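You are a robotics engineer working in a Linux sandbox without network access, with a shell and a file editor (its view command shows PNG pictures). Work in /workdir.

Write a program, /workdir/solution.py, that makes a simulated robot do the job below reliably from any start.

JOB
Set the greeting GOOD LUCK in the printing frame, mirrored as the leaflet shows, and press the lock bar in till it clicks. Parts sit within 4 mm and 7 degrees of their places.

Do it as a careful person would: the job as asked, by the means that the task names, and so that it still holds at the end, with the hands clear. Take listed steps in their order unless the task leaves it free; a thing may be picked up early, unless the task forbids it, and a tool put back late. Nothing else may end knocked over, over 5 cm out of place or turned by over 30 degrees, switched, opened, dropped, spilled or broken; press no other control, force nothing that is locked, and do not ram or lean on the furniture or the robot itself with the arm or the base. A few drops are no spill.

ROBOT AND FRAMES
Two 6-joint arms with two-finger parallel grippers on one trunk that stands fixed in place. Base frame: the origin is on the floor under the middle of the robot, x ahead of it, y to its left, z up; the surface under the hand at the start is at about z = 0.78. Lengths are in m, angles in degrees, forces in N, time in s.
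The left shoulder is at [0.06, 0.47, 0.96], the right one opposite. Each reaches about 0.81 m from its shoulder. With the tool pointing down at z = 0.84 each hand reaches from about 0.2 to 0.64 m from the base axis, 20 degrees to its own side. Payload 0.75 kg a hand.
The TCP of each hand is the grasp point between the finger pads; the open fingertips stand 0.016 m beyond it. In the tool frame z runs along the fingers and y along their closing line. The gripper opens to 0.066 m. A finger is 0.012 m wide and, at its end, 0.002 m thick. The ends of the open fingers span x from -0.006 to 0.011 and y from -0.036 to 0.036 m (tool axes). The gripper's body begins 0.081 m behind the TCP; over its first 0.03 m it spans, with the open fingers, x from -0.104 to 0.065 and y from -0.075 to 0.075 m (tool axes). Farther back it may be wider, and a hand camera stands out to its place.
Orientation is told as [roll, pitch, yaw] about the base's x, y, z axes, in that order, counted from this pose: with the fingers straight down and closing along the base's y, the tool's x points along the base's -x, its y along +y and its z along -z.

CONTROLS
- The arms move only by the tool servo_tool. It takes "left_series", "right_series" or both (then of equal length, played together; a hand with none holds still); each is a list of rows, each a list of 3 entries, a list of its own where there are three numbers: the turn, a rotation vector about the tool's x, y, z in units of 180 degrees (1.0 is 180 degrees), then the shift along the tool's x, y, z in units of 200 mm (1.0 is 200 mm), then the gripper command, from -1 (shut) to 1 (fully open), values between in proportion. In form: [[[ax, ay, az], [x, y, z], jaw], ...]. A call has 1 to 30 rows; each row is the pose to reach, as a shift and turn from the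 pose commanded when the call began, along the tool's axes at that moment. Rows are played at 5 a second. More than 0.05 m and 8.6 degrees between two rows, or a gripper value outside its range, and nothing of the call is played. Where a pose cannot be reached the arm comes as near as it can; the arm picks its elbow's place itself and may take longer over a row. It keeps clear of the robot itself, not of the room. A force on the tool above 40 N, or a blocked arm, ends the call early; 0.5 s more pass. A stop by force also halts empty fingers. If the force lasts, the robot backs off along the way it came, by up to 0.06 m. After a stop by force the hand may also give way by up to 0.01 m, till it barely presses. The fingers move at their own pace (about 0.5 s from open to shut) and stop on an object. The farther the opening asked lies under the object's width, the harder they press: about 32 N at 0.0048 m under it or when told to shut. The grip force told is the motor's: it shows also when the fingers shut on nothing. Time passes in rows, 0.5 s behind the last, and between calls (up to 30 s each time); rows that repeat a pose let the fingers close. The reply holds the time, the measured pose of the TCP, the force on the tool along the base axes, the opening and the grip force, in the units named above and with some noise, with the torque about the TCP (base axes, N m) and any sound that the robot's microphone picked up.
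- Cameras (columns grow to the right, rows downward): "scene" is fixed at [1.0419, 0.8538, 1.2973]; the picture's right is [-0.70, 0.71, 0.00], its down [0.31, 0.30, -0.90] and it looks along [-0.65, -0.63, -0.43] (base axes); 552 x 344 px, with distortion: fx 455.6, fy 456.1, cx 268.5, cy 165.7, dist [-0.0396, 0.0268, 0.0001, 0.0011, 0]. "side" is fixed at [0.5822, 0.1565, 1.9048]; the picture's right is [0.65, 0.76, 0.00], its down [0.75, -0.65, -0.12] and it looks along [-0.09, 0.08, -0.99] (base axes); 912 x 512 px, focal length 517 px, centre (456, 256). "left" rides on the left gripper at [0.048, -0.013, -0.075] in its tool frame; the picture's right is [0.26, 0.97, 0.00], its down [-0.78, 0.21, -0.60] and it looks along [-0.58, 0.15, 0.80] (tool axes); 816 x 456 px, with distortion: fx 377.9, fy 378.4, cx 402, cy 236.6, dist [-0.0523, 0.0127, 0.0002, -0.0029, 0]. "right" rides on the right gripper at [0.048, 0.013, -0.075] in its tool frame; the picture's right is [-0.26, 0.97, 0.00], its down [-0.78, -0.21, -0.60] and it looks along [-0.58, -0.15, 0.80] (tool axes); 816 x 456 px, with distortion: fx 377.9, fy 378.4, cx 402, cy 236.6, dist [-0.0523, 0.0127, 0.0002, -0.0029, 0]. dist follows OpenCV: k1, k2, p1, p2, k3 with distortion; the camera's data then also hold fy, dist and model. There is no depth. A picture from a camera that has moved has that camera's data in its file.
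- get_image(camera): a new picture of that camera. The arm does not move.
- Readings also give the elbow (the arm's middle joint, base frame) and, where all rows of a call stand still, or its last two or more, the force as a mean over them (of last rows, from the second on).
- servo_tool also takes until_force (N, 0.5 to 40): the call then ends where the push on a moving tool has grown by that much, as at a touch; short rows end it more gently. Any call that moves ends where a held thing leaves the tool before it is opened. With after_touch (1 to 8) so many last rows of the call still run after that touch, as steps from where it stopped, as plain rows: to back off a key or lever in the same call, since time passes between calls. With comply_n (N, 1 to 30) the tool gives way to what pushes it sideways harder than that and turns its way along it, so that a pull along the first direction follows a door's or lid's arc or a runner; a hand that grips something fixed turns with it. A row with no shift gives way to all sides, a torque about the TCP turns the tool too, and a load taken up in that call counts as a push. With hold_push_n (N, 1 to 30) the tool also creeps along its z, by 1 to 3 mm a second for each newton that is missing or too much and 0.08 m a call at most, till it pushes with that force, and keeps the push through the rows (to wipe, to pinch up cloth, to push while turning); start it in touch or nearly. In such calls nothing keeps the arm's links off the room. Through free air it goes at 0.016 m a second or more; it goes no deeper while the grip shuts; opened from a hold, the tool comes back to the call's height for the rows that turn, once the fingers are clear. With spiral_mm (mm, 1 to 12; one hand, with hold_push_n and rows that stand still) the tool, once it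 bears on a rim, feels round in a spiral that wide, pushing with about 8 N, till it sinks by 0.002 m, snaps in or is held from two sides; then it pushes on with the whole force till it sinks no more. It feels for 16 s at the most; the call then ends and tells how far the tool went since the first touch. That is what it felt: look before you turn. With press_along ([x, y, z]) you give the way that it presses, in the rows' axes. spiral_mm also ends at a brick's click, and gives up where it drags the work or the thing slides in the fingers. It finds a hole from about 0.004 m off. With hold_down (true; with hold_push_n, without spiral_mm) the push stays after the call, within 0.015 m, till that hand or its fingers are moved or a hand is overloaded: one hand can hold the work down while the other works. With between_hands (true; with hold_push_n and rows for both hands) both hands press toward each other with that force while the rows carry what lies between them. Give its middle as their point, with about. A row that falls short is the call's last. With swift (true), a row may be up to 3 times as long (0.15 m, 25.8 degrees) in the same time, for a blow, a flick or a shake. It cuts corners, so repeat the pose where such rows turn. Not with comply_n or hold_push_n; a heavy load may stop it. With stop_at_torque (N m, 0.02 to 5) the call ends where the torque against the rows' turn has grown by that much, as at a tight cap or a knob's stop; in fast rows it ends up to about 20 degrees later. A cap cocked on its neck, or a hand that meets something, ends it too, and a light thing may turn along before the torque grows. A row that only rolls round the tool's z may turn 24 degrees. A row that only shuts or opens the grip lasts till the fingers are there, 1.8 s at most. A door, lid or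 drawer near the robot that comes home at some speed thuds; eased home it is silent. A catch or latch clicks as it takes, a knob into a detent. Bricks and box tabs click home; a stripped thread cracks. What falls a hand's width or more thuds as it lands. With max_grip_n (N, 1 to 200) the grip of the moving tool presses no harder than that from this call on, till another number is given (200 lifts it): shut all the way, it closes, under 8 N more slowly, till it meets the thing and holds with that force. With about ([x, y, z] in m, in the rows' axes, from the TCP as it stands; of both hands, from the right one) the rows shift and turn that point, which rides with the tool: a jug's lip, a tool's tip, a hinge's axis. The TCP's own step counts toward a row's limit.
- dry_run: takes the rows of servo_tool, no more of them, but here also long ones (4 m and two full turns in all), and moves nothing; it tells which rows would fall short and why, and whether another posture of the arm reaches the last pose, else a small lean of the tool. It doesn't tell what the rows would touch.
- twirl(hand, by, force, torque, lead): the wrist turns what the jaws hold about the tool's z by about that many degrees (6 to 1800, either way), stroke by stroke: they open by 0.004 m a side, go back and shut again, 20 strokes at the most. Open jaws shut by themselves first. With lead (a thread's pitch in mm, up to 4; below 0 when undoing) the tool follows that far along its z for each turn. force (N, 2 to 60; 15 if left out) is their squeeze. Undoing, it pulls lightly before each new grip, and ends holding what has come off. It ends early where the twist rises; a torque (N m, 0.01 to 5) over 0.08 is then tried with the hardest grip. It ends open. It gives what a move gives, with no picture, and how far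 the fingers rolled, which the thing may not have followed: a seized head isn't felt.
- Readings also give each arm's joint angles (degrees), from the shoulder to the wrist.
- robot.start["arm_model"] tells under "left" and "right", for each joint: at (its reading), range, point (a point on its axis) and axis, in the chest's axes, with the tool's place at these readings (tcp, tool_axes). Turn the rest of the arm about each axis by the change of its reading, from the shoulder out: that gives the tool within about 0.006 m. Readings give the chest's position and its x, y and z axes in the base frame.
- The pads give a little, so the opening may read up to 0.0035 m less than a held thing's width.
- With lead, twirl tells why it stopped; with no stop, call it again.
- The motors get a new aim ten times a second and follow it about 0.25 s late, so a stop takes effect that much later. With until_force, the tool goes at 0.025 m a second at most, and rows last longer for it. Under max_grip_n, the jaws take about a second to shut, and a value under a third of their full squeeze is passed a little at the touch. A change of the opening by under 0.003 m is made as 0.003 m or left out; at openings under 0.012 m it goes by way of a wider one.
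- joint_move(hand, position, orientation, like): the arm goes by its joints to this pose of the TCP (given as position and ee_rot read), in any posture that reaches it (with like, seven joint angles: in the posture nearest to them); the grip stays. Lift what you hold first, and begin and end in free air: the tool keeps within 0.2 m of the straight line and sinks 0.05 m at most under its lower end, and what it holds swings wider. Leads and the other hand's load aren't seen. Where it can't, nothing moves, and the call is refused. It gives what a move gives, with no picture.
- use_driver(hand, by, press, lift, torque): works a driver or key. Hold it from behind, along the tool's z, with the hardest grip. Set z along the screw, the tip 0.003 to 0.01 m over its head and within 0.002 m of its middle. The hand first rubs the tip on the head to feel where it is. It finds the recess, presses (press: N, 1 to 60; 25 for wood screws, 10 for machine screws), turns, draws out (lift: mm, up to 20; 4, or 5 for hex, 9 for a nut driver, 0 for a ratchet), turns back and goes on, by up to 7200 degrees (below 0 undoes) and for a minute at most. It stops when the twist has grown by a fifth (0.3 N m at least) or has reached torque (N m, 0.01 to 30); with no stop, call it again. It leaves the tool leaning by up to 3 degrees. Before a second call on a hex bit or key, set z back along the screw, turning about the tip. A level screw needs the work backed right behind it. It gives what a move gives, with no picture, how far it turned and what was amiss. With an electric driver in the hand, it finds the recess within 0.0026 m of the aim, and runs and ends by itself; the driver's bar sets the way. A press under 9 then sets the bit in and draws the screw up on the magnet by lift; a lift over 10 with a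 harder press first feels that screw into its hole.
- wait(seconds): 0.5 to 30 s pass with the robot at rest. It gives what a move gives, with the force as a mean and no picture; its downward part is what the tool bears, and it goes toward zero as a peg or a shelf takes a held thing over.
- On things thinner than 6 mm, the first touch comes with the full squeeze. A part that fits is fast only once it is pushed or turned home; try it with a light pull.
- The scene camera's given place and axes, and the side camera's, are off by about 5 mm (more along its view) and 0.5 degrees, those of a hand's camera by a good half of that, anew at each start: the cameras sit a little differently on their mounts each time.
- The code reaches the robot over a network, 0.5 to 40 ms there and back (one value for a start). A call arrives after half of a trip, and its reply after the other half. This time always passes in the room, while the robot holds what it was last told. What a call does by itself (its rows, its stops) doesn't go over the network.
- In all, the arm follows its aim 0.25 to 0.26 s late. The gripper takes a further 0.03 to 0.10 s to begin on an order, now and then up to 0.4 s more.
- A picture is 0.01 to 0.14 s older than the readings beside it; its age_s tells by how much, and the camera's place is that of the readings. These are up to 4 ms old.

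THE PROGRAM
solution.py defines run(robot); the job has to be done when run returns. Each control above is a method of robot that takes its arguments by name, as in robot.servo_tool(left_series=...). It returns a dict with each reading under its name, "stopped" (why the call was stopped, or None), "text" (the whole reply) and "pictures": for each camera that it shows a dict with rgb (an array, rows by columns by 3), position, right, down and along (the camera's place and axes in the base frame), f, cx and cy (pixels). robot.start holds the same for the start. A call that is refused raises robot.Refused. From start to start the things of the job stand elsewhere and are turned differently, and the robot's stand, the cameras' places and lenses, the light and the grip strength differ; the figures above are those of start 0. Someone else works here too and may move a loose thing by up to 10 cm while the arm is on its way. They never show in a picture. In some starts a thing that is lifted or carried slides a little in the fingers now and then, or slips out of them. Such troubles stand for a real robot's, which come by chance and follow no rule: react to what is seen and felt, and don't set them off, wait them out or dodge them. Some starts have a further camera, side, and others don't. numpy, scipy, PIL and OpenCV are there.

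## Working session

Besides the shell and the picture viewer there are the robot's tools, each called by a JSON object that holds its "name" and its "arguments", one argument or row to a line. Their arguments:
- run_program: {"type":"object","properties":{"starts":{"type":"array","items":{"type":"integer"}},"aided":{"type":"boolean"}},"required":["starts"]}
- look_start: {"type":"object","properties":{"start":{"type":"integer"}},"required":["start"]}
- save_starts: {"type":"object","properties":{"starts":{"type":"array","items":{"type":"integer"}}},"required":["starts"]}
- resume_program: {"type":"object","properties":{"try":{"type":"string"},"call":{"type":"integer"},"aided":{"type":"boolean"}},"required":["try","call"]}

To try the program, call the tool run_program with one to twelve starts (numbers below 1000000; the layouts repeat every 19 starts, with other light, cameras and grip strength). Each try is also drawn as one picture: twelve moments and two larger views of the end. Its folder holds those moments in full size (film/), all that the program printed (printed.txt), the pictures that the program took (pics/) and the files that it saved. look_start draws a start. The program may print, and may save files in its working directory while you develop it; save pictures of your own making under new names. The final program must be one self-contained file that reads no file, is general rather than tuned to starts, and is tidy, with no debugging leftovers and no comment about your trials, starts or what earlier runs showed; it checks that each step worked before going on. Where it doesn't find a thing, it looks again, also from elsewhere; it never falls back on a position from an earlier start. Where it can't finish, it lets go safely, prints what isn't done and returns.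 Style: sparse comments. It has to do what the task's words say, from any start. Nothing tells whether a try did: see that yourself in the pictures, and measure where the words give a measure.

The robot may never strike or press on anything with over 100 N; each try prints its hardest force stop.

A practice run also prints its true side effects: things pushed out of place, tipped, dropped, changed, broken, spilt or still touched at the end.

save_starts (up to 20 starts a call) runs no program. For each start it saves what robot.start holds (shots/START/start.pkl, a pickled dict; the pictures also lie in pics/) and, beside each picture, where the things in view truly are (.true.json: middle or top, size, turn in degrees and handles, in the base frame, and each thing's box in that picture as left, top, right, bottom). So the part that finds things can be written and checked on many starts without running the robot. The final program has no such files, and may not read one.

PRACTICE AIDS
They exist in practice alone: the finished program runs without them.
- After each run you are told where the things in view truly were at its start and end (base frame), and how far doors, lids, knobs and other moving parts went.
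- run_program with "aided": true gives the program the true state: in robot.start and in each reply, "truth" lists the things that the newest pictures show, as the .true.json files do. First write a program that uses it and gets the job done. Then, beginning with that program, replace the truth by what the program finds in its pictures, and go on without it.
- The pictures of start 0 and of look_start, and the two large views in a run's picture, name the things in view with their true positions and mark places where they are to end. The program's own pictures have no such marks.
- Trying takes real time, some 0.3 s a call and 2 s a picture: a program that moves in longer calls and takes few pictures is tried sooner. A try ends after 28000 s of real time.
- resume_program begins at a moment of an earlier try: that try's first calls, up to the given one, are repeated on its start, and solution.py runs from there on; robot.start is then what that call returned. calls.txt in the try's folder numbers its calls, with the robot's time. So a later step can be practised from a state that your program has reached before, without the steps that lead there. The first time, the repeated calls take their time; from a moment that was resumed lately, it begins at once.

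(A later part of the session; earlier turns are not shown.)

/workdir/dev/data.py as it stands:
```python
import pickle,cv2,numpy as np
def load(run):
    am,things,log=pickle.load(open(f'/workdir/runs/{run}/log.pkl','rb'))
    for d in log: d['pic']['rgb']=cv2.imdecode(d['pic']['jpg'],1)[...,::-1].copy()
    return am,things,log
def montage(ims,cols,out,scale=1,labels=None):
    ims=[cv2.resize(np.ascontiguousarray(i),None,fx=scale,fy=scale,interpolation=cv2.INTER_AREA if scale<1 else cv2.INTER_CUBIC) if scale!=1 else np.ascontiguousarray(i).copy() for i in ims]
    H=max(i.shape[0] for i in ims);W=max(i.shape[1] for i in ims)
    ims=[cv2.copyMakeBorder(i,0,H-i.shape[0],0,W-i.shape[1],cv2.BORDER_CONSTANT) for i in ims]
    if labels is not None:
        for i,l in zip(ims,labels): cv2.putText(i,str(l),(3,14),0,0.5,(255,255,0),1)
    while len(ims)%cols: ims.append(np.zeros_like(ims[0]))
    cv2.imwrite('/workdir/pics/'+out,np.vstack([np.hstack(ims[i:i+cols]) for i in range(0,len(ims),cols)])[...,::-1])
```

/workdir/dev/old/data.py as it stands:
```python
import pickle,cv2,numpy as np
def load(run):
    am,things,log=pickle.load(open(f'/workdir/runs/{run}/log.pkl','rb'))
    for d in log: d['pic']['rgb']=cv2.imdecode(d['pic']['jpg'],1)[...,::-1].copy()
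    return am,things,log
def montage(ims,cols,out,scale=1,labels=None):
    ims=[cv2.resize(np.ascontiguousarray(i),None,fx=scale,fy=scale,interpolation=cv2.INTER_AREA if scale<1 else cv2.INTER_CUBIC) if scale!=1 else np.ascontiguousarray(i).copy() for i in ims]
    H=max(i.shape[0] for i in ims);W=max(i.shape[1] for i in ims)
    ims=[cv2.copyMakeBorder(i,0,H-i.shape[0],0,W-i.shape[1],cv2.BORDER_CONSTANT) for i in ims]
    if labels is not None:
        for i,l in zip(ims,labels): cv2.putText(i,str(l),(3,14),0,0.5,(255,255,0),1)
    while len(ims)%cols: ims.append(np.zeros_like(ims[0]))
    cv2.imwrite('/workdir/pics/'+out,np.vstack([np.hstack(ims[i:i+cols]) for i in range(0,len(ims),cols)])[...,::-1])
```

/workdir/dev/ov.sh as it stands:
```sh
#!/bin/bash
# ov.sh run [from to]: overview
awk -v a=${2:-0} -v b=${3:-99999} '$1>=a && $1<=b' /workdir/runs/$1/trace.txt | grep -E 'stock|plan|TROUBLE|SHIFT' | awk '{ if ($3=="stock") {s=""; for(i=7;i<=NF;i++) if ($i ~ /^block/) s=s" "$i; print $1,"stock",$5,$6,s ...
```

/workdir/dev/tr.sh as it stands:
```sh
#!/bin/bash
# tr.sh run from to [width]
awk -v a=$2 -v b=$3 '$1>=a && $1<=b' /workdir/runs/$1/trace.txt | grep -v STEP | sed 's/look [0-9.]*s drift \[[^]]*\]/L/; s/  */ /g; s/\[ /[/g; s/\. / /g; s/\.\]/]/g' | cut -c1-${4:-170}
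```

{"name": "run_program", "arguments": {
  "starts": [134,136,138,140,141,143,144,145,146,147,148,149]
}}

```text
start 134: the program ran to its end; ended at 1399 s after 509 calls; force stops 0; side effects: none; picture: runs/025_start134/film.png
truly, at the start (base frame, m): printing frame middle [0.432, 0.0, 0.797], turned -90.0 degrees; letter g block middle [0.518, -0.166, 0.797], turned 122.0 degrees; letter o block middle [0.313, 0.01, 0.801], turned -39.0 degrees; letter o block middle [0.38, 0.215, 0.801], turned 51.0 degrees; letter d block middle [0.486, -0.282, 0.791], turned -75.0 degrees; letter l block middle [0.327, 0.278, 0.79], turned 64.0 degrees; letter u block middle [0.449, 0.149, 0.801], turned 67.0 degrees; letter c block middle [0.311, 0.069, 0.801], turned -16.0 degrees; letter k block middle [0.314, -0.089, 0.801], turned -42.0 degrees; spacer bar middle [0.355, 0.112, 0.797], turned -3.0 degrees; lock bar middle [0.422, -0.096, 0.798], turned -1.0 degrees; letter q block middle [0.337, 0.153, 0.801], turned -98.0 degrees; letter t block middle [0.401, 0.153, 0.801], turned -83.0 degrees; letter p block middle [0.465, -0.213, 0.801], turned -88.0 degrees; project board middle [0.397, 0.0, 0.784], turned -90.0 degrees; card offcut middle [0.616, 0.137, 0.783], its own corners [[0.628, 0.181, 0.783], [0.572, 0.125, 0.783], [0.604, 0.093, 0.783], [0.66, 0.15, 0.783]], 100% lying open
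truly, at the end (base frame, m): printing frame middle [0.435, -0.002, 0.797], turned -91.0 degrees; letter g block middle [0.464, -0.038, 0.806], turned -91.0 degrees; letter o block middle [0.465, 0.008, 0.806], turned -91.0 degrees; letter o block middle [0.465, -0.015, 0.806], turned -91.0 degrees; letter d block middle [0.466, 0.031, 0.806], turned -92.0 degrees; letter l block middle [0.346, -0.06, 0.802], turned 45.0 degrees; letter u block middle [0.449, 0.149, 0.801], turned 67.0 degrees; letter c block middle [0.311, 0.069, 0.801], turned -16.0 degrees; letter k block middle [0.314, -0.089, 0.801], turned -42.0 degrees; spacer bar middle [0.444, -0.003, 0.802], turned 89.0 degrees; lock bar middle [0.422, -0.096, 0.798], turned -1.0 degrees; leaflet middle [0.431, 0.528, 0.913], turned -91.0 degrees; letter q block middle [0.337, 0.153, 0.801], turned -98.0 degrees; letter t block middle [0.401, 0.153, 0.801], turned -83.0 degrees; letter p block middle [0.465, -0.213, 0.801], turned -88.0 degrees
Not set in the frame: L, U, C, K, lock.
cpu 389 calls 510 pics 154 15 ['the L is not where it was', 'the L has slipped in the fingers']

start 136: the program ran to its end; ended at 1331 s after 568 calls; force stops 0; side effects: none; picture: runs/025_start136/film.png
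truly, at the start (base frame, m): printing frame middle [0.487, 0.032, 0.797], turned -91.0 degrees; letter g block middle [0.556, -0.056, 0.801], turned 6.0 degrees; letter o block middle [0.342, -0.139, 0.801], turned 102.0 degrees; letter o block middle [0.383, 0.24, 0.801], turned -124.0 degrees; letter d block middle [0.376, -0.02, 0.801], turned -116.0 degrees; letter l block middle [0.318, 0.164, 0.79], turned 143.0 degrees; letter u block middle [0.586, 0.026, 0.792], turned -9.0 degrees; letter c block middle [0.492, 0.247, 0.801], turned -146.0 degrees; letter k block middle [0.384, -0.143, 0.801], turned 168.0 degrees; spacer bar middle [0.381, 0.096, 0.797], turned -89.0 degrees; lock bar middle [0.433, -0.187, 0.798], turned 166.0 degrees; letter q block middle [0.395, 0.187, 0.801], turned -99.0 degrees; letter p block middle [0.516, -0.182, 0.801], turned -89.0 degrees; project board middle [0.452, 0.032, 0.784], turned -91.0 degrees; letter t block middle [0.459, 0.185, 0.801], turned -84.0 degrees; card offcut middle [0.666, 0.187, 0.783], its own corners [[0.678, 0.231, 0.783], [0.622, 0.175, 0.783], [0.654, 0.143, 0.783], [0.71, 0.2, 0.783]], 100% lying open
truly, at the end (base frame, m): printing frame middle [0.467, 0.066, 0.797], turned -80.0 degrees; letter g block middle [0.503, 0.037, 0.806], turned -80.0 degrees; letter o block middle [0.495, 0.082, 0.806], turned 100.0 degrees; letter o block middle [0.499, 0.059, 0.806], turned 100.0 degrees; letter d block middle [0.491, 0.105, 0.806], turned -80.0 degrees; letter l block middle [0.462, 0.029, 0.806], turned -80.0 degrees; letter u block middle [0.459, 0.05, 0.806], turned -80.0 degrees; letter c block middle [0.455, 0.072, 0.806], turned -80.0 degrees; letter k block middle [0.451, 0.096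, 0.806], turned -80.0 degrees; spacer bar middle [0.477, 0.067, 0.802], turned 100.0 degrees; lock bar middle [0.434, 0.06, 0.805], turned 99.0 degrees; leaflet middle [0.457, 0.536, 0.913], turned -94.0 degrees; letter q block middle [0.395, 0.187, 0.801], turned -99.0 degrees; letter t block middle [0.459, 0.185, 0.801], turned -84.0 degrees
GOOD LUCK is set and the lock has clicked.
cpu 296 calls 569 pics 144 4 ['the L is not where it was', 'the L has slipped in the fingers']

start 138: the program ran to its end; ended at 1081 s after 507 calls; force stops 0; side effects: none; picture: runs/025_start138/film.png
truly, at the start (base frame, m): printing frame middle [0.511, -0.089, 0.797], turned -48.0 degrees; letter g block middle [0.584, -0.277, 0.793], turned -80.0 degrees; letter o block middle [0.402, -0.27, 0.801], turned -119.0 degrees; letter o block middle [0.477, 0.06, 0.801], turned -175.0 degrees; letter d block middle [0.572, 0.06, 0.796], turned -119.0 degrees; letter l block middle [0.44, 0.196, 0.801], turned 94.0 degrees; letter u block middle [0.54, 0.115, 0.801], turned 121.0 degrees; letter c block middle [0.58, 0.174, 0.793], turned -109.0 degrees; letter k block middle [0.516, 0.039, 0.801], turned 85.0 degrees; spacer bar middle [0.387, -0.009, 0.797], turned 70.0 degrees; lock bar middle [0.346, -0.123, 0.798], turned -111.0 degrees; letter q block middle [0.387, 0.103, 0.801], turned -98.0 degrees; letter t block middle [0.451, 0.103, 0.801], turned -83.0 degrees; project board middle [0.447, -0.05, 0.784], turned -90.0 degrees; letter p block middle [0.515, -0.263, 0.801], turned -88.0 degrees; leaflet middle [0.448, 0.434, 0.913], turned -91.0 degrees
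truly, at the end (base frame, m): printing frame middle [0.476, -0.109, 0.797], turned -24.0 degrees; letter g block middle [0.52, -0.096, 0.806], turned -24.0 degrees; letter o block middle [0.499, -0.087, 0.806], turned -24.0 degrees; letter o block middle [0.478, -0.077, 0.806], turned 156.0 degrees; letter d block middle [0.458, -0.068, 0.806], turned -24.0 degrees; letter l block middle [0.504, -0.134, 0.806], turned -24.0 degrees; letter u block middle [0.484, -0.125, 0.806], turned -24.0 degrees; letter c block middle [0.464, -0.116, 0.806], turned -24.0 degrees; letter k block middle [0.442, -0.106, 0.806], turned -24.0 degrees; spacer bar middle [0.48, -0.101, 0.802], turned -24.0 degrees; lock bar middle [0.462, -0.14, 0.805], turned -25.0 degrees; leaflet middle [0.448, 0.434, 0.913], turned -91.0 degrees; letter p block middle [0.515, -0.263, 0.801], turned -88.0 degrees
GOOD LUCK is set and the lock has clicked.
cpu 206 calls 508 pics 119 0 []

start 140: the program ran to its end; ended at 599 s after 295 calls; force stops 0; side effects: none; picture: runs/025_start140/film.png
truly, at the start (base frame, m): printing frame middle [0.385, 0.056, 0.797], turned -90.0 degrees; letter g block middle [0.367, -0.055, 0.801], turned 110.0 degrees; letter o block middle [0.452, -0.096, 0.801], turned -90.0 degrees; letter o block middle [0.439, 0.156, 0.801], turned -159.0 degrees; letter d block middle [0.451, -0.034, 0.801], turned 91.0 degrees; letter l block middle [0.254, 0.28, 0.801], turned -5.0 degrees; letter u block middle [0.256, 0.166, 0.801], turned 75.0 degrees; letter c block middle [0.335, 0.302, 0.801], turned -62.0 degrees; letter k block middle [0.293, -0.141, 0.801], turned 53.0 degrees; spacer bar middle [0.458, 0.25, 0.797], turned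 98.0 degrees; lock bar middle [0.29, 0.047, 0.798], turned 89.0 degrees; letter t block middle [0.353, 0.209, 0.801], turned -83.0 degrees; project board middle [0.35, 0.056, 0.784], turned -90.0 degrees; letter q block middle [0.289, 0.209, 0.801], turned -98.0 degrees; letter p block middle [0.419, -0.156, 0.801], turned -88.0 degrees; card offcut middle [0.566, 0.237, 0.783], its own corners [[0.578, 0.281, 0.783], [0.522, 0.225, 0.783], [0.554, 0.193, 0.783], [0.61, 0.25, 0.783]], 100% lying open
truly, at the end (base frame, m): printing frame middle [0.387, 0.054, 0.797], turned -89.0 degrees; letter g block middle [0.418, 0.02, 0.806], turned -89.0 degrees; letter o block middle [0.417, 0.066, 0.806], turned -89.0 degrees; letter o block middle [0.417, 0.043, 0.806], turned 91.0 degrees; letter d block middle [0.417, 0.089, 0.806], turned -89.0 degrees; letter l block middle [0.376, 0.018, 0.806], turned -89.0 degrees; letter u block middle [0.376, 0.04, 0.806], turned -89.0 degrees; letter c block middle [0.375, 0.062, 0.806], turned -89.0 degrees; letter k block middle [0.375, 0.086, 0.806], turned -89.0 degrees; spacer bar middle [0.396, 0.055, 0.802], turned 91.0 degrees; lock bar middle [0.353, 0.054, 0.805], turned 91.0 degrees; leaflet middle [0.33, 0.592, 0.913], turned -89.0 degrees; letter q block middle [0.289, 0.209, 0.801], turned -98.0 degrees; letter t block middle [0.353, 0.209, 0.801], turned -83.0 degrees; letter p block middle [0.419, -0.156, 0.801], turned -88.0 degrees
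GOOD LUCK is set and the lock has clicked.
cpu 119 calls 296 pics 71 0 []

start 141: the program ran to its end; ended at 684 s after 340 calls; force stops 0; side effects: none; picture: runs/025_start141/film.png
truly, at the start (base frame, m): printing frame middle [0.513, -0.057, 0.796], turned -82.0 degrees; letter g block middle [0.414, -0.148, 0.801], turned 132.0 degrees; letter o block middle [0.522, -0.335, 0.795], turned 91.0 degrees; letter o block middle [0.435, 0.107, 0.801], turned 88.0 degrees; letter d block middle [0.38, -0.001, 0.801], turned -155.0 degrees; letter l block middle [0.42, -0.053, 0.801], turned -3.0 degrees; letter u block middle [0.431, -0.204, 0.801], turned -50.0 degrees; letter c block middle [0.477, -0.204, 0.801], turned -153.0 degrees; letter k block middle [0.353, -0.367, 0.795], turned -164.0 degrees; spacer bar middle [0.341, -0.271, 0.797], turned -92.0 degrees; lock bar middle [0.296, -0.217, 0.798], turned -76.0 degrees; letter q block middle [0.337, 0.053, 0.801], turned -98.0 degrees; letter t block middle [0.401, 0.053, 0.801], turned -83.0 degrees; letter p block middle [0.465, -0.313, 0.801], turned -88.0 degrees; project board middle [0.397, -0.1, 0.784], turned -90.0 degrees; leaflet middle [0.402, 0.384, 0.913], turned -90.0 degrees
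truly, at the end (base frame, m): printing frame middle [0.475, -0.075, 0.797], turned -105.0 degrees; letter g block middle [0.495, -0.116, 0.806], turned -106.0 degrees; letter o block middle [0.507, -0.071, 0.806], turned 75.0 degrees; letter o block middle [0.501, -0.094, 0.806], turned -105.0 degrees; letter d block middle [0.513, -0.05, 0.806], turned -105.0 degrees; letter l block middle [0.455, -0.106, 0.806], turned -106.0 degrees; letter u block middle [0.46, -0.085, 0.806], turned -106.0 degrees; letter c block middle [0.466, -0.063, 0.806], turned -105.0 degrees; letter k block middle [0.473, -0.041, 0.806], turned -105.0 degrees; spacer bar middle [0.484, -0.077, 0.802], turned -105.0 degrees; lock bar middle [0.442, -0.066, 0.805], turned 75.0 degrees; leaflet middle [0.402, 0.384, 0.913], turned -90.0 degrees; letter p block middle [0.465, -0.313, 0.801], turned -88.0 degrees
GOOD LUCK is set and the lock has clicked.
cpu 130 calls 341 pics 82 0 []

start 143: the program ran to its end; ended at 989 s after 474 calls; force stops 0; side effects: none; picture: runs/025_start143/film.png
truly, at the start (base frame, m): printing frame middle [0.465, 0.059, 0.796], turned 102.0 degrees; letter g block middle [0.265, -0.142, 0.801], turned -11.0 degrees; letter o block middle [0.48, -0.206, 0.791], turned 150.0 degrees; letter o block middle [0.367, -0.048, 0.801], turned -73.0 degrees; letter d block middle [0.485, 0.172, 0.791], turned -43.0 degrees; letter l block middle [0.411, 0.194, 0.801], turned -8.0 degrees; letter u block middle [0.36, 0.054, 0.801], turned 83.0 degrees; letter c block middle [0.456, 0.228, 0.801], turned 22.0 degrees; letter k block middle [0.483, -0.097, 0.792], turned 152.0 degrees; spacer bar middle [0.272, 0.269, 0.797],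 turned -175.0 degrees; lock bar middle [0.323, -0.075, 0.798], turned 101.0 degrees; letter q block middle [0.287, 0.203, 0.801], turned -98.0 degrees; project board middle [0.347, 0.05, 0.784], turned -90.0 degrees; letter t block middle [0.351, 0.203, 0.801], turned -83.0 degrees; letter p block middle [0.415, -0.163, 0.801], turned -88.0 degrees; card offcut middle [0.566, 0.187, 0.783], its own corners [[0.578, 0.231, 0.783], [0.522, 0.175, 0.783], [0.554, 0.143, 0.783], [0.61, 0.2, 0.783]], 100% lying open
truly, at the end (base frame, m): printing frame middle [0.42, 0.07, 0.797], turned 127.0 degrees; letter g block middle [0.375, 0.079, 0.806], turned 127.0 degrees; letter o block middle [0.403, 0.042, 0.806], turned -53.0 degrees; letter o block middle [0.389, 0.061, 0.806], turned -53.0 degrees; letter d block middle [0.416, 0.024, 0.806], turned 127.0 degrees; letter l block middle [0.408, 0.105, 0.806], turned 127.0 degrees; letter u block middle [0.42, 0.088, 0.806], turned 127.0 degrees; letter c block middle [0.434, 0.07, 0.806], turned 127.0 degrees; letter k block middle [0.449, 0.05, 0.806], turned 127.0 degrees; spacer bar middle [0.412, 0.064, 0.802], turned -53.0 degrees; lock bar middle [0.447, 0.09, 0.805], turned 127.0 degrees; leaflet middle [0.36, 0.546, 0.913], turned -93.0 degrees; letter q block middle [0.287, 0.203, 0.801], turned -98.0 degrees; letter t block middle [0.351, 0.203, 0.801], turned -83.0 degrees; letter p block middle [0.415, -0.163, 0.801], turned -88.0 degrees
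truly, parts that move: heat tool switch slides from 0 (shut) to 12 (open) mm: -0 at the start, -0 to -0 on the way, -0 at the end
GOOD LUCK is set and the lock has clicked.
cpu 201 calls 475 pics 118 1 ['the L is not where it was']

start 144: the program ran to its end; ended at 641 s after 313 calls; force stops 0; side effects: none; picture: runs/025_start144/film.png
truly, at the start (base frame, m): printing frame middle [0.434, 0.119, 0.797], turned 56.0 degrees; letter g block middle [0.364, -0.004, 0.801], turned -130.0 degrees; letter o block middle [0.362, -0.149, 0.801], turned 152.0 degrees; letter o block middle [0.311, 0.291, 0.801], turned 104.0 degrees; letter d block middle [0.365, -0.085, 0.801], turned 10.0 degrees; letter l block middle [0.323, 0.331, 0.801], turned 170.0 degrees; letter u block middle [0.331, 0.184, 0.801], turned 172.0 degrees; letter c block middle [0.384, 0.317, 0.801], turned 69.0 degrees; letter k block middle [0.455, -0.063, 0.801], turned -27.0 degrees; spacer bar middle [0.279, 0.152, 0.797], turned -89.0 degrees; lock bar middle [0.273, -0.162, 0.798], turned 113.0 degrees; letter p block middle [0.413, -0.126, 0.801], turned -89.0 degrees; project board middle [0.35, 0.089, 0.784], turned -91.0 degrees; letter q block middle [0.294, 0.243, 0.801], turned -99.0 degrees; letter t block middle [0.358, 0.242, 0.801], turned -84.0 degrees; paper towel middle [0.62, -0.104, 0.784], its own corners [[0.525, -0.026, 0.785], [0.512, -0.163, 0.784], [0.716, -0.183, 0.785], [0.729, -0.046, 0.787]], 100% lying open
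truly, at the end (base frame, m): printing frame middle [0.407, 0.132, 0.797], turned 46.0 degrees; letter g block middle [0.409, 0.178, 0.806], turned 46.0 degrees; letter o block middle [0.377, 0.145, 0.806], turned -134.0 degrees; letter o block middle [0.393, 0.161, 0.806], turned 46.0 degrees; letter d block middle [0.361, 0.129, 0.806], turned 46.0 degrees; letter l block middle [0.44, 0.15, 0.806], turned 46.0 degrees; letter u block middle [0.425, 0.134, 0.806], turned 46.0 degrees; letter c block middle [0.409, 0.118, 0.806], turned 46.0 degrees; letter k block middle [0.392, 0.101, 0.806], turned 46.0 degrees; spacer bar middle [0.4, 0.138, 0.802], turned -134.0 degrees; lock bar middle [0.431, 0.109, 0.805], turned -134.0 degrees; letter q block middle [0.293, 0.243, 0.801], turned -99.0 degrees; leaflet middle [0.37, 0.627, 0.913], turned -86.0 degrees; letter t block middle [0.357, 0.242, 0.801], turned -84.0 degrees
truly, parts that move: spray button slides from 0 (shut) to 6 (open) mm: -0 at the start, -0 to -0 on the way, -0 at the end
GOOD LUCK is set and the lock has clicked.
cpu 139 calls 314 pics 76 0 []

start 145: the program ran to its end; ended at 686 s after 325 calls; force stops 0; side effects: none; picture: runs/025_start145/film.png
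truly, at the start (base frame, m): printing frame middle [0.409, 0.054, 0.797], turned -89.0 degrees; letter g block middle [0.401, -0.043, 0.801], turned 137.0 degrees; letter o block middle [0.347, -0.175, 0.801], turned -32.0 degrees; letter o block middle [0.341, -0.058, 0.801], turned -162.0 degrees; letter d block middle [0.307, -0.006, 0.801], turned 6.0 degrees; letter l block middle [0.432, 0.282, 0.801], turned 3.0 degrees; letter u block middle [0.292, 0.225, 0.801], turned -97.0 degrees; letter c block middle [0.485, 0.162, 0.801], turned -9.0 degrees; letter k block middle [0.502, -0.099, 0.801], turned 58.0 degrees; spacer bar middle [0.396, 0.144, 0.797], turned -7.0 degrees; lock bar middle [0.512, 0.072, 0.796], turned -118.0 degrees; letter q block middle [0.333, 0.203, 0.801], turned -97.0 degrees; letter t block middle [0.397, 0.204, 0.801], turned -82.0 degrees; letter p block middle [0.467, -0.161, 0.801], turned -87.0 degrees; project board middle [0.396, 0.051, 0.784], turned -89.0 degrees; card offcut middle [0.616, 0.187, 0.783], its own corners [[0.628, 0.231, 0.783], [0.572, 0.175, 0.783], [0.604, 0.143, 0.783], [0.66, 0.2, 0.783]], 100% lying open
truly, at the end (base frame, m): printing frame middle [0.411, 0.052, 0.797], turned -89.0 degrees; letter g block middle [0.442, 0.018, 0.806], turned -90.0 degrees; letter o block middle [0.441, 0.064, 0.806], turned -90.0 degrees; letter o block middle [0.442, 0.04, 0.806], turned -90.0 degrees; letter d block middle [0.441, 0.086, 0.806], turned -90.0 degrees; letter l block middle [0.4, 0.016, 0.806], turned -89.0 degrees; letter u block middle [0.4, 0.037, 0.806], turned -89.0 degrees; letter c block middle [0.4, 0.06, 0.806], turned -89.0 degrees; letter k block middle [0.4, 0.084, 0.806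], turned -90.0 degrees; spacer bar middle [0.421, 0.051, 0.802], turned -90.0 degrees; lock bar middle [0.378, 0.051, 0.805], turned 90.0 degrees; leaflet middle [0.395, 0.537, 0.913], turned -93.0 degrees; letter q block middle [0.333, 0.202, 0.801], turned -97.0 degrees; letter t block middle [0.397, 0.203, 0.801], turned -82.0 degrees
GOOD LUCK is set and the lock has clicked.
cpu 140 calls 326 pics 77 0 []

start 146: the program ran to its end; ended at 947 s after 451 calls; force stops 0; side effects: none; picture: runs/025_start146/film.png
truly, at the start (base frame, m): printing frame middle [0.382, 0.043, 0.797], turned -91.0 degrees; letter g block middle [0.308, -0.155, 0.801], turned 24.0 degrees; letter o block middle [0.477, -0.086, 0.793], turned 59.0 degrees; letter o block middle [0.489, 0.132, 0.793], turned -85.0 degrees; letter d block middle [0.263, -0.174, 0.801], turned -72.0 degrees; letter l block middle [0.305, 0.292, 0.801], turned -96.0 degrees; letter u block middle [0.485, 0.263, 0.793], turned 101.0 degrees; letter c block middle [0.244, 0.267, 0.801], turned 96.0 degrees; letter k block middle [0.421, 0.15, 0.801], turned -91.0 degrees; spacer bar middle [0.317, 0.134, 0.797], turned 13.0 degrees; lock bar middle [0.278, -0.015, 0.798], turned -118.0 degrees; letter q block middle [0.29, 0.198, 0.801], turned -99.0 degrees; letter t block middle [0.354, 0.196, 0.801], turned -84.0 degrees; project board middle [0.347, 0.043, 0.784], turned -91.0 degrees; letter p block middle [0.411, -0.171, 0.801], turned -89.0 degrees; card offcut middle [0.566, 0.187, 0.783], its own corners [[0.578, 0.231, 0.783], [0.522, 0.175, 0.783], [0.554, 0.143, 0.783], [0.61, 0.2, 0.783]], 100% lying open
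truly, at the end (base frame, m): printing frame middle [0.386, 0.04, 0.797], turned -91.0 degrees; letter g block middle [0.415, 0.005, 0.806], turned -91.0 degrees; letter o block middle [0.416, 0.028, 0.806], turned 89.0 degrees; letter o block middle [0.416, 0.051, 0.806], turned -91.0 degrees; letter d block middle [0.417, 0.073, 0.806], turned -91.0 degrees; letter l block middle [0.374, 0.004, 0.806], turned -91.0 degrees; letter u block middle [0.374, 0.026, 0.806], turned -91.0 degrees; letter c block middle [0.375, 0.049, 0.806], turned -91.0 degrees; letter k block middle [0.375, 0.073, 0.806], turned -91.0 degrees; spacer bar middle [0.395, 0.039, 0.802], turned 89.0 degrees; lock bar middle [0.352, 0.041, 0.805], turned 89.0 degrees; leaflet middle [0.341, 0.565, 0.913], turned -92.0 degrees; letter q block middle [0.29, 0.198, 0.801], turned -99.0 degrees; letter t block middle [0.354, 0.196, 0.801], turned -84.0 degrees; letter p block middle [0.411, -0.171, 0.801], turned -89.0 degrees
GOOD LUCK is set and the lock has clicked.
cpu 189 calls 452 pics 110 0 []

start 147: the program ran to its end; ended at 1130 s after 497 calls; force stops 0; side effects: none; picture: runs/025_start147/film.png
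truly, at the start (base frame, m): printing frame middle [0.378, -0.068, 0.797], turned -89.0 degrees; letter g block middle [0.45, -0.172, 0.801], turned -175.0 degrees; letter o block middle [0.255, -0.224, 0.801], turned -89.0 degrees; letter o block middle [0.327, 0.037, 0.801], turned 112.0 degrees; letter d block middle [0.391, -0.161, 0.801], turned -26.0 degrees; letter l block middle [0.386, 0.171, 0.801], turned 165.0 degrees; letter u block middle [0.444, 0.198, 0.795], turned -114.0 degrees; letter c block middle [0.478, 0.101, 0.791], turned -86.0 degrees; letter k block middle [0.253, -0.268, 0.801], turned 112.0 degrees; spacer bar middle [0.275, -0.036, 0.797], turned 87.0 degrees; lock bar middle [0.326, -0.295, 0.798], turned 108.0 degrees; letter p block middle [0.416, -0.28, 0.801], turned -87.0 degrees; letter q block middle [0.279, 0.082, 0.801], turned -97.0 degrees; letter t block middle [0.343, 0.084, 0.801], turned -82.0 degrees; project board middle [0.343, -0.069, 0.784], turned -89.0 degrees; palette tile middle [0.6, -0.445, 0.783], turned -93.0 degrees
truly, at the end (base frame, m): printing frame middle [0.379, -0.068, 0.797], turned -89.0 degrees; letter g block middle [0.41, -0.102, 0.806], turned -89.0 degrees; letter o block middle [0.409, -0.055, 0.806], turned 91.0 degrees; letter o block middle [0.409, -0.078, 0.806], turned 91.0 degrees; letter d block middle [0.408, -0.033, 0.806], turned -89.0 degrees; letter l block middle [0.368, -0.104, 0.806], turned -89.0 degrees; letter u block middle [0.368, -0.083, 0.806], turned -89.0 degrees; letter c block middle [0.367, -0.06, 0.806], turned -89.0 degrees; letter k block middle [0.367, -0.035, 0.806], turned -89.0 degrees; spacer bar middle [0.388, -0.067, 0.802], turned -89.0 degrees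; lock bar middle [0.345, -0.069, 0.805], turned -89.0 degrees; leaflet middle [0.357, 0.446, 0.913], turned -94.0 degrees; letter p block middle [0.416, -0.28, 0.801], turned -87.0 degrees; letter q block middle [0.279, 0.082, 0.801], turned -97.0 degrees
GOOD LUCK is set and the lock has clicked.
cpu 239 calls 498 pics 135 0 []

start 148: the program ran to its end; ended at 1384 s after 546 calls; force stops 0; side effects: none; picture: runs/025_start148/film.png
truly, at the start (base frame, m): printing frame middle [0.502, 0.028, 0.797], turned 92.0 degrees; letter g block middle [0.453, -0.082, 0.801], turned -52.0 degrees; letter o block middle [0.307, -0.2, 0.801], turned 7.0 degrees; letter o block middle [0.506, 0.131, 0.801], turned -60.0 degrees; letter d block middle [0.534, -0.195, 0.793], turned 101.0 degrees; letter l block middle [0.431, 0.244, 0.801], turned 122.0 degrees; letter u block middle [0.336, 0.066, 0.801], turned -108.0 degrees; letter c block middle [0.388, 0.088, 0.801], turned -22.0 degrees; letter k block middle [0.511, -0.122, 0.801], turned 116.0 degrees; spacer bar middle [0.302, 0.222, 0.797], turned 91.0 degrees; lock bar middle [0.478, 0.201, 0.798], turned 167.0 degrees; letter q block middle [0.34, 0.19, 0.801], turned -97.0 degrees; letter t block middle [0.404, 0.191, 0.801], turned -82.0 degrees; project board middle [0.402, 0.038, 0.784], turned -89.0 degrees; letter p block middle [0.473, -0.174, 0.801], turned -87.0 degrees
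truly, at the end (base frame, m): printing frame middle [0.458, 0.043, 0.797], turned 84.0 degrees; letter g block middle [0.432, 0.08, 0.806], turned 84.0 degrees; letter o block middle [0.427, 0.034, 0.806], turned -97.0 degrees; letter o block middle [0.43, 0.057, 0.806], turned -97.0 degrees; letter d block middle [0.424, 0.012, 0.806], turned 83.0 degrees; letter l block middle [0.371, 0.138, 0.801], turned -157.0 degrees; letter u block middle [0.471, 0.055, 0.806], turned 84.0 degrees; letter c block middle [0.472, 0.032, 0.806], turned 85.0 degrees; letter k block middle [0.466, 0.009, 0.806], turned 84.0 degrees; spacer bar middle [0.449, 0.044, 0.802], turned -97.0 degrees; lock bar middle [0.468, 0.155, 0.798], turned -68.0 degrees; leaflet middle [0.411, 0.529, 0.913], turned -85.0 degrees; letter q block middle [0.34, 0.19, 0.801], turned -97.0 degrees; letter t block middle [0.404, 0.191, 0.801], turned -82.0 degrees
Not set in the frame: L, U, C, K, lock.
cpu 390 calls 547 pics 153 15 ['there is no way to move the C', 'the left arm fell short', 'there is no way to move the U', 'there is no way to move the K']

start 149: the program ran to its end; ended at 758 s after 368 calls; force stops 0; side effects: none; picture: runs/025_start149/film.png
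truly, at the start (base frame, m): printing frame middle [0.482, 0.032, 0.797], turned -91.0 degrees; letter g block middle [0.466, 0.151, 0.801], turned -41.0 degrees; letter o block middle [0.486, -0.071, 0.801], turned 35.0 degrees; letter o block middle [0.518, 0.143, 0.797], turned -47.0 degrees; letter d block middle [0.344, -0.025, 0.801], turned 29.0 degrees; letter l block middle [0.297, 0.289, 0.801], turned -37.0 degrees; letter u block middle [0.537, 0.251, 0.793], turned 60.0 degrees; letter c block middle [0.303, 0.137, 0.801], turned 180.0 degrees; letter k block middle [0.338, 0.037, 0.801], turned 114.0 degrees; spacer bar middle [0.387, -0.021, 0.797], turned -96.0 degrees; lock bar middle [0.533, -0.168, 0.791], turned -99.0 degrees; letter p block middle [0.459, -0.167, 0.801], turned -89.0 degrees; letter q block middle [0.338, 0.201, 0.801], turned -99.0 degrees; letter t block middle [0.402, 0.2, 0.801], turned -84.0 degrees; project board middle [0.395, 0.047, 0.784], turned -91.0 degrees; paper towel middle [0.67, -0.154, 0.784], its own corners [[0.575, -0.076, 0.785], [0.562, -0.213, 0.784], [0.766, -0.232, 0.785], [0.779, -0.095, 0.787]], 100% lying open
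truly, at the end (base frame, m): printing frame middle [0.46, 0.053, 0.797], turned -69.0 degrees; letter g block middle [0.5, 0.031, 0.806], turned -69.0 degrees; letter o block middle [0.492, 0.053, 0.806], turned -69.0 degrees; letter o block middle [0.484, 0.074, 0.806], turned -69.0 degrees; letter d block middle [0.476, 0.096, 0.806], turned -69.0 degrees; letter l block middle [0.462, 0.015, 0.806], turned -69.0 degrees; letter u block middle [0.455, 0.036, 0.806], turned -69.0 degrees; letter c block middle [0.446, 0.057, 0.806], turned -69.0 degrees; letter k block middle [0.438, 0.079, 0.806], turned -69.0 degrees; spacer bar middle [0.469, 0.056, 0.802], turned -69.0 degrees; lock bar middle [0.429, 0.041, 0.805], turned -69.0 degrees; leaflet middle [0.411, 0.584, 0.913], turned -83.0 degrees; letter q block middle [0.338, 0.201, 0.801], turned -99.0 degrees; letter t block middle [0.402, 0.2, 0.801], turned -84.0 degrees
GOOD LUCK is set and the lock has clicked.
cpu 144 calls 369 pics 87 0 []
```

```bash
cd /workdir/dev; ./ov.sh 025_start134 | cut -c1-150 | head -50; echo; ./ov.sh 025_start148 | cut -c1-150 | head -50
```

```text
67 stock 26 @419,0,200 block(485,-281,11
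68 G right a0 13 -> 23 [519 -166 796] -> [469 -150 799] stage
83 G right a1 8 -> 8 [468 -150 799] -> [465 -33 804] SLOT
100 O left a1 15 -> 15 [382 215 799] -> [464 -11 804] SLOT
121 O left a1 15 -> 15 [314 10 799] -> [465 10 804] SLOT
152 stock 5 @485,-281,40 
152 D right a1 44 -> 45 [487 -281 790] -> [319 -9 799] stage
167 D left a1 7 -> 8 [318 -10 799] -> [466 31 804] SLOT
190 spacer left a1 15 -> 15 [357 113 796] -> [446 -2 801] SLOT
223 L left a1 46 -> 45 [328 276 789] -> [319 -9 799] stage
225 TROUBLE the L is not where it was
240 stock 5 @329,240,120 
240 L left a1 46 -> 45 [328 276 789] -> [319 -9 799] stage
242 TROUBLE the L is not where it was
257 stock 5 @329,240,120 
257 L left a1 46 -> 45 [328 276 789] -> [319 -9 799] stage
259 TROUBLE the L is not where it was
273 stock 5 @329,240,120 
273 L left a1 46 -> 45 [328 276 789] -> [319 -9 799] stage
275 TROUBLE the L is not where it was
289 stock 5 @329,240,120 
290 L left a1 45 -> 45 [328 276 789] -> [319 -9 799] stage
292 TROUBLE the L is not where it was
306 stock 5 @328,240,120 
307 L left a1 45 -> 45 [328 276 789] -> [319 -9 799] stage
309 TROUBLE the L is not where it was
323 stock 5 @329,240,120 
323 L left a1 46 -> 45 [328 276 789] -> [319 -9 799] stage
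325 TROUBLE the L is not where it was
339 stock 5 @329,240,120 
339 L left a1 45 -> 45 [328 276 789] -> [319 -9 799] stage
341 TROUBLE the L is not where it was
356 stock 5 @328,240,120 
356 L left a1 45 -> 45 [328 276 789] -> [319 -9 799] stage
370 L right a1 7 -> 8 [317 -12 799] -> [425 -37 804] SLOT
381 TROUBLE the L has slipped in the fingers
391 TROUBLE the L is not where it was
406 stock 5 @349,-60,120 block(348,-61,21
418 stock 5 @438,-3,120 
418 L right a1 44 -> 45 [346 -63 804 ] -> [359 -149 799] stage
420 TROUBLE the L is not where it was
436 stock 5 @346,-63,120 
436 L right a1 44 -> 45 [346 -62 803] -> [369 -149 799] stage
438 TROUBLE the L is not where it was
453 stock 5 @347,-63,120 
453 L right a1 44 -> 45 [346 -62 803] -> [369 -149 799] stage
455 TROUBLE the L is not where it was
471 stock 5 @347,-63,120 
471 L right a1 43 -> 45 [346 -63 803] -> [369 -149 799] stage
473 TROUBLE the L is not where it was

66 stock 26 @412,39,200 block(524,-195,13
66 SHIFT [492 29 794]
78 SHIFTED [453 39 793] False
79 G right a1 30 -> 30 [443 -81 800] -> [427 78 804] SLOT
100 O left a1 8 -> 8 [495 131 799] -> [425 55 804] SLOT
118 O right a1 15 -> 15 [298 -200 799] -> [421 33 804] SLOT
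146 stock 5 @524,-195,40 
147 D right a0 1 -> 1 [523 -194 793] -> [385 -161 801] stage
161 D right a0 45 -> 45 [386 -160 801] -> [333 -12 799] stage
176 D left a1 8 -> 8 [334 -12 799] -> [419 12 804] SLOT
194 spacer left a1 8 -> 8 [291 222 797] -> [443 42 801] SLOT
226 L left a1 8 -> 8 [420 245 799] -> [468 74 804] SLOT
245 U left a1 8 -> 8 [325 66 799] -> [461 55 804] SLOT
264 C left a1 8 -> 8 [376 88 799] -> [457 32 804] SLOT
282 K right a1 15 -> 15 [502 -120 799] -> [455 10 804] SLOT
303 lock left a2 1 -> 1 [467 195 797] -> [460 159 797] stage
319 L left a1 7 -> 8 [470 76 804] -> [360 138 799] stage
347 stock 5 @448,43,70 
347 TROUBLE there is no way to move the C
351 TROUBLE the left arm fell short
353 TROUBLE there is no way to move the C
367 stock 5 @462,32,120 
367 TROUBLE there is no way to move the U
382 stock 5 @461,55,120 
382 TROUBLE there is no way to move the K
397 stock 5 @456,9,120 
397 TROUBLE there is no way to move the U
412 stock 5 @461,55,120 
412 TROUBLE there is no way to move the U
427 stock 5 @461,55,120 
427 TROUBLE there is no way to move the K
442 stock 5 @456,9,120 
442 TROUBLE there is no way to move the U
456 stock 5 @461,55,120 
456 TROUBLE there is no way to move the U
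471 stock 5 @461,55,120 
471 TROUBLE there is no way to move the U
485 stock 5 @461,55,120 
485 TROUBLE there is no way to move the U
499 stock 5 @461,55,120 
499 TROUBLE there is no way to move the U
514 stock 5 @461,55,120 
514 TROUBLE there is no way to move the U
528 stock 5 @461,55,120 
528 TROUBLE there is no way to move the K
543 stock 5 @456,9,120 
```

```bash
cd /workdir/dev; ./tr.sh 025_start134 222 243 200 | grep -v ' line '; ./tr.sh 025_start134 356 421 200 | grep -v ' line ' | cut -c1-170; cat lk.py; OMP_NUM_THREADS=1 python3 lk.py 025_start134 225 359 381 420
```

```text
 222 512 grip 66.0 -> 65.9 F 0
 223 512 L | spacer [-0.9 0.1 0 0 0 0.1] s1.00/45 | slot [0.1 -0.9 0 -0 0 0.1]
 223 512 plan 3.2s L left axis 1 lean 46 -> 45 [328.8 276.6 789.5] -> [319.4 -9.8 799.4] stage
 225 521 L | L [0 0 0 0 0 0] s0.28/75
 225 521 TROUBLE the L is not where it was 
 225 521 RECOVER [[328.8 276.6 789.5]]
 240 569 stock 18s 5 @329,240,120 board(399,0,4 T0) frame(438,-2,14 T0) lock(424,-91,18 T90) K(316,-89,19 T0) T(404,153,19 T0) Q(340,153,19 T0) C(313,69,19 T0) U(452,150,19 T0) P(467,-213,20 T0) L(329
 240 569 plan 2.9s L left axis 1 lean 46 -> 45 [328.6 276.4 789.4] -> [319.4 -9.8 799.4] stage
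 242 580 L | L [0 0 0 0 0 0] s0.24/75
 242 580 TROUBLE the L is not where it was 
 242 580 RECOVER [[328.6 276.4 789.4]]
 356 944 stock 17s 5 @328,240,120 board(399,0,4 T0) frame(438,-2,14 T0) lock(424,-91,18 T90) K(316,-89,19 T0) T(404,153,19 T0) Q(340,153,19 T0) C(313,69,19 T0) U(452,150,
 356 944 plan 3.3s L left axis 1 lean 45 -> 45 [328.4 276.2 789.6] -> [319.4 -9.8 799.4] stage
 358 955 L | L [0.2 0.3 -0.4 7.6 1.6 0.1] s0.62/75
 361 960 grip 0.0 -> 22.1 F 29
 364 966 L | held [0 0 0 0 0 0] s0.55/50
 367 970 grip 31.6 -> 32.1 F 0
 369 973 grip 66.0 -> 65.9 F 0
 370 973 L | L [-1.4 -2.8 -0 -0.1 0 -0.4] s0.57/64
 370 973 plan 0.0s L right axis 1 lean 7 -> 8 [317.7 -12.7 799.4] -> [425.8 -37.8 804.2] SLOT
 373 984 L | L [1.7 0.4 0 0 -0 -0.1] s0.68/64
 378 991 grip 0.0 -> 22.1 F 29
 381 995 L | frame [-0 -0.7 0.1 0 0 0 ] s0.84/146 | held [0 0 0 0 0 0] s0.49/52 | slot [-3.7 -1.9 39.4 0.1 8 -0.1]
 381 995 TROUBLE the L has slipped in the fingers 
 381 995 RECOVER [[437.6 -2.9 793.8]]
 385 1001 L | held [0 0 0 0 0 0] s0.46/54
 388 1006 grip 31.6 -> 32.1 F 0
 390 1009 grip 66.0 -> 65.9 F 0
 391 1009 L | L [-0 -0 -0 -0 0 -0] s0.28/64
 391 1009 TROUBLE the L is not where it was 
 391 1009 RECOVER [[437.6 -2.9 793.8]
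 406 1057 stock 16s 5 @349,-60,120 board(399,0,4 T0) frame(437,-2,14 T0) lock(424,-91,18 T90) K(316,-89,19 T0) T(404,153,19 T0) Q(340,153,19 T0) C(313,70,19 T0) U(452,150
 418 1100 stock 10s 5 @438,-3,120 board(399,0,4 T0) frame(437,-2,14 T0) lock(424,-91,18 T90) K(316,-89,19 T0) T(404,153,19 T0) Q(340,153,19 T0) C(313,70,19 T0) U(452,150,
 418 1100 plan 2.2s L right axis 1 lean 44 -> 45 [346.1 -63.2 804 ] -> [359.2 -149.9 799.5] stage
 420 1113 L | L [0 0 0 0 0 0] s0.25/75
 420 1113 TROUBLE the L is not where it was 
 420 1113 RECOVER [[346.1 -63.2 804 ]]
# show looks of a run:  lk.py run n1 n2 ...
import sys,pickle,numpy as np,cv2
from rec import unpack
from data import montage
import sol as S
np.set_printoptions(precision=1,suppress=True,linewidth=200)
class R: pass
def load(run):
    log,notes,looks,base=pickle.load(open(f'/workdir/runs/{run}/log.pkl','rb'))
    return log,notes,{l['n']:l for l in looks},base
_rb=R();_rb.start=pickle.load(open('/workdir/shots/0/start.pkl','rb'))
def bodies(w):
    out=[]
    for name,at,st in w: b=S.Body(name,at,S.FIXED if name=='board' else S.SEEN);b.stretch=st;b.elastic=False;out.append(b)
    return out
def view(log,base,l):
    a=S.Arm(_rb,l['hand']);a.q,a.opening,a.camera_in_hand=l['q'],l['opening'],l['cih']
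    v=S.View(a,unpack(log[l['n']-base][2])['pictures'][l['hand']]);v.at=v.expected=l['at'];return v
def draw(v,B,s=1):
    im=cv2.resize((v.image**.7*255).astype(np.uint8),None,fx=s,fy=s,interpolation=cv2.INTER_CUBIC)
    for b in B:
        for u in v.edges(b,B)[1]: cv2.circle(im,tuple(np.round(((u+.5)*s-.5)*16).astype(int)),20,(255,0,255) if b.name=='frame' else (0,255,255),-1,cv2.LINE_AA,4)
    return im
if __name__=='__main__':
    log,notes,looks,base=load(sys.argv[1]);ims=[]
    for n in map(int,sys.argv[2:]):
        l=looks[n];ims.append(draw(view(log,base,l),bodies(l['after']+([l['load']] if l['load'] else []))))
        if l['load'] and 'truth' in log[n-base][2]:
            c=S.origin(l['load'][1]);t=min(log[n-base][2]['truth'],key=lambda t:np.linalg.norm(t['centre']-c));print(n,t['name'],t.get('tilt'),t.get('yaw'),(t['centre']-c)*1000)
    montage(ims,2 if len(ims)<5 else 3,'m.png',1 if len(ims)<5 else .7,sys.argv[2:])Traceback (most recent call last):
  File "/workdir/dev/lk.py", line 27, in <module>
    l=looks[n];ims.append(draw(view(log,base,l),bodies(l['after']+([l['load']] if l['load'] else []))))
      ~~~~~^^^
KeyError: 359
```

View /workdir/pics/m.png

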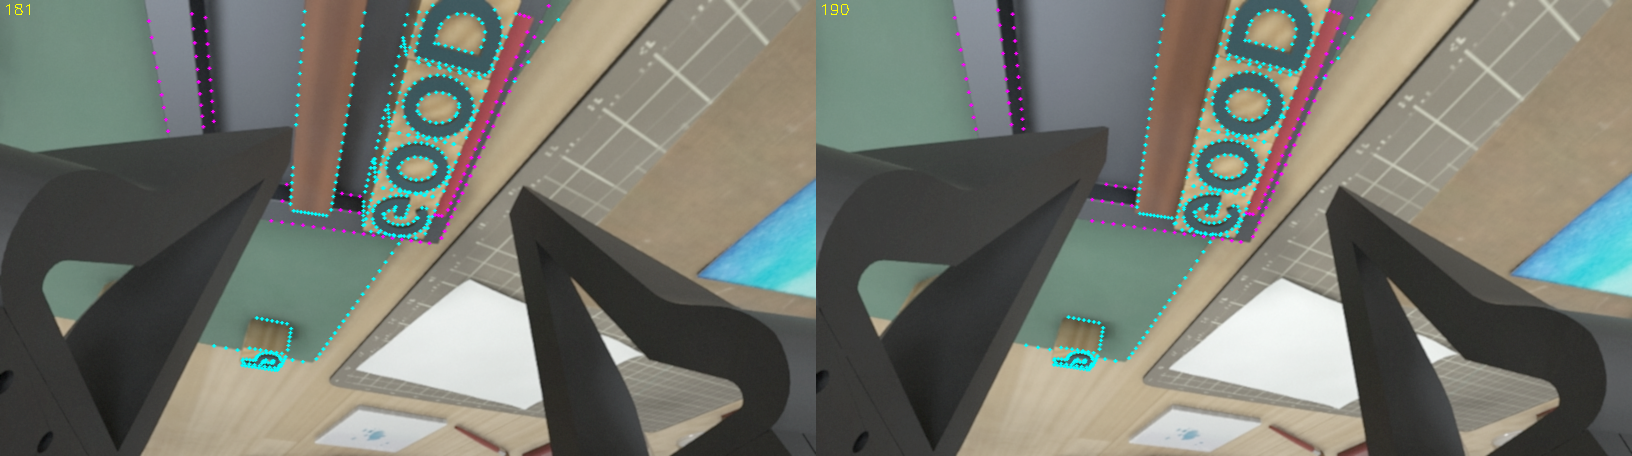

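```bash
cd /workdir/dev; OMP_NUM_THREADS=1 python3 lk.py 025_start134 225 358 370 381
```

```text
(no output)
```

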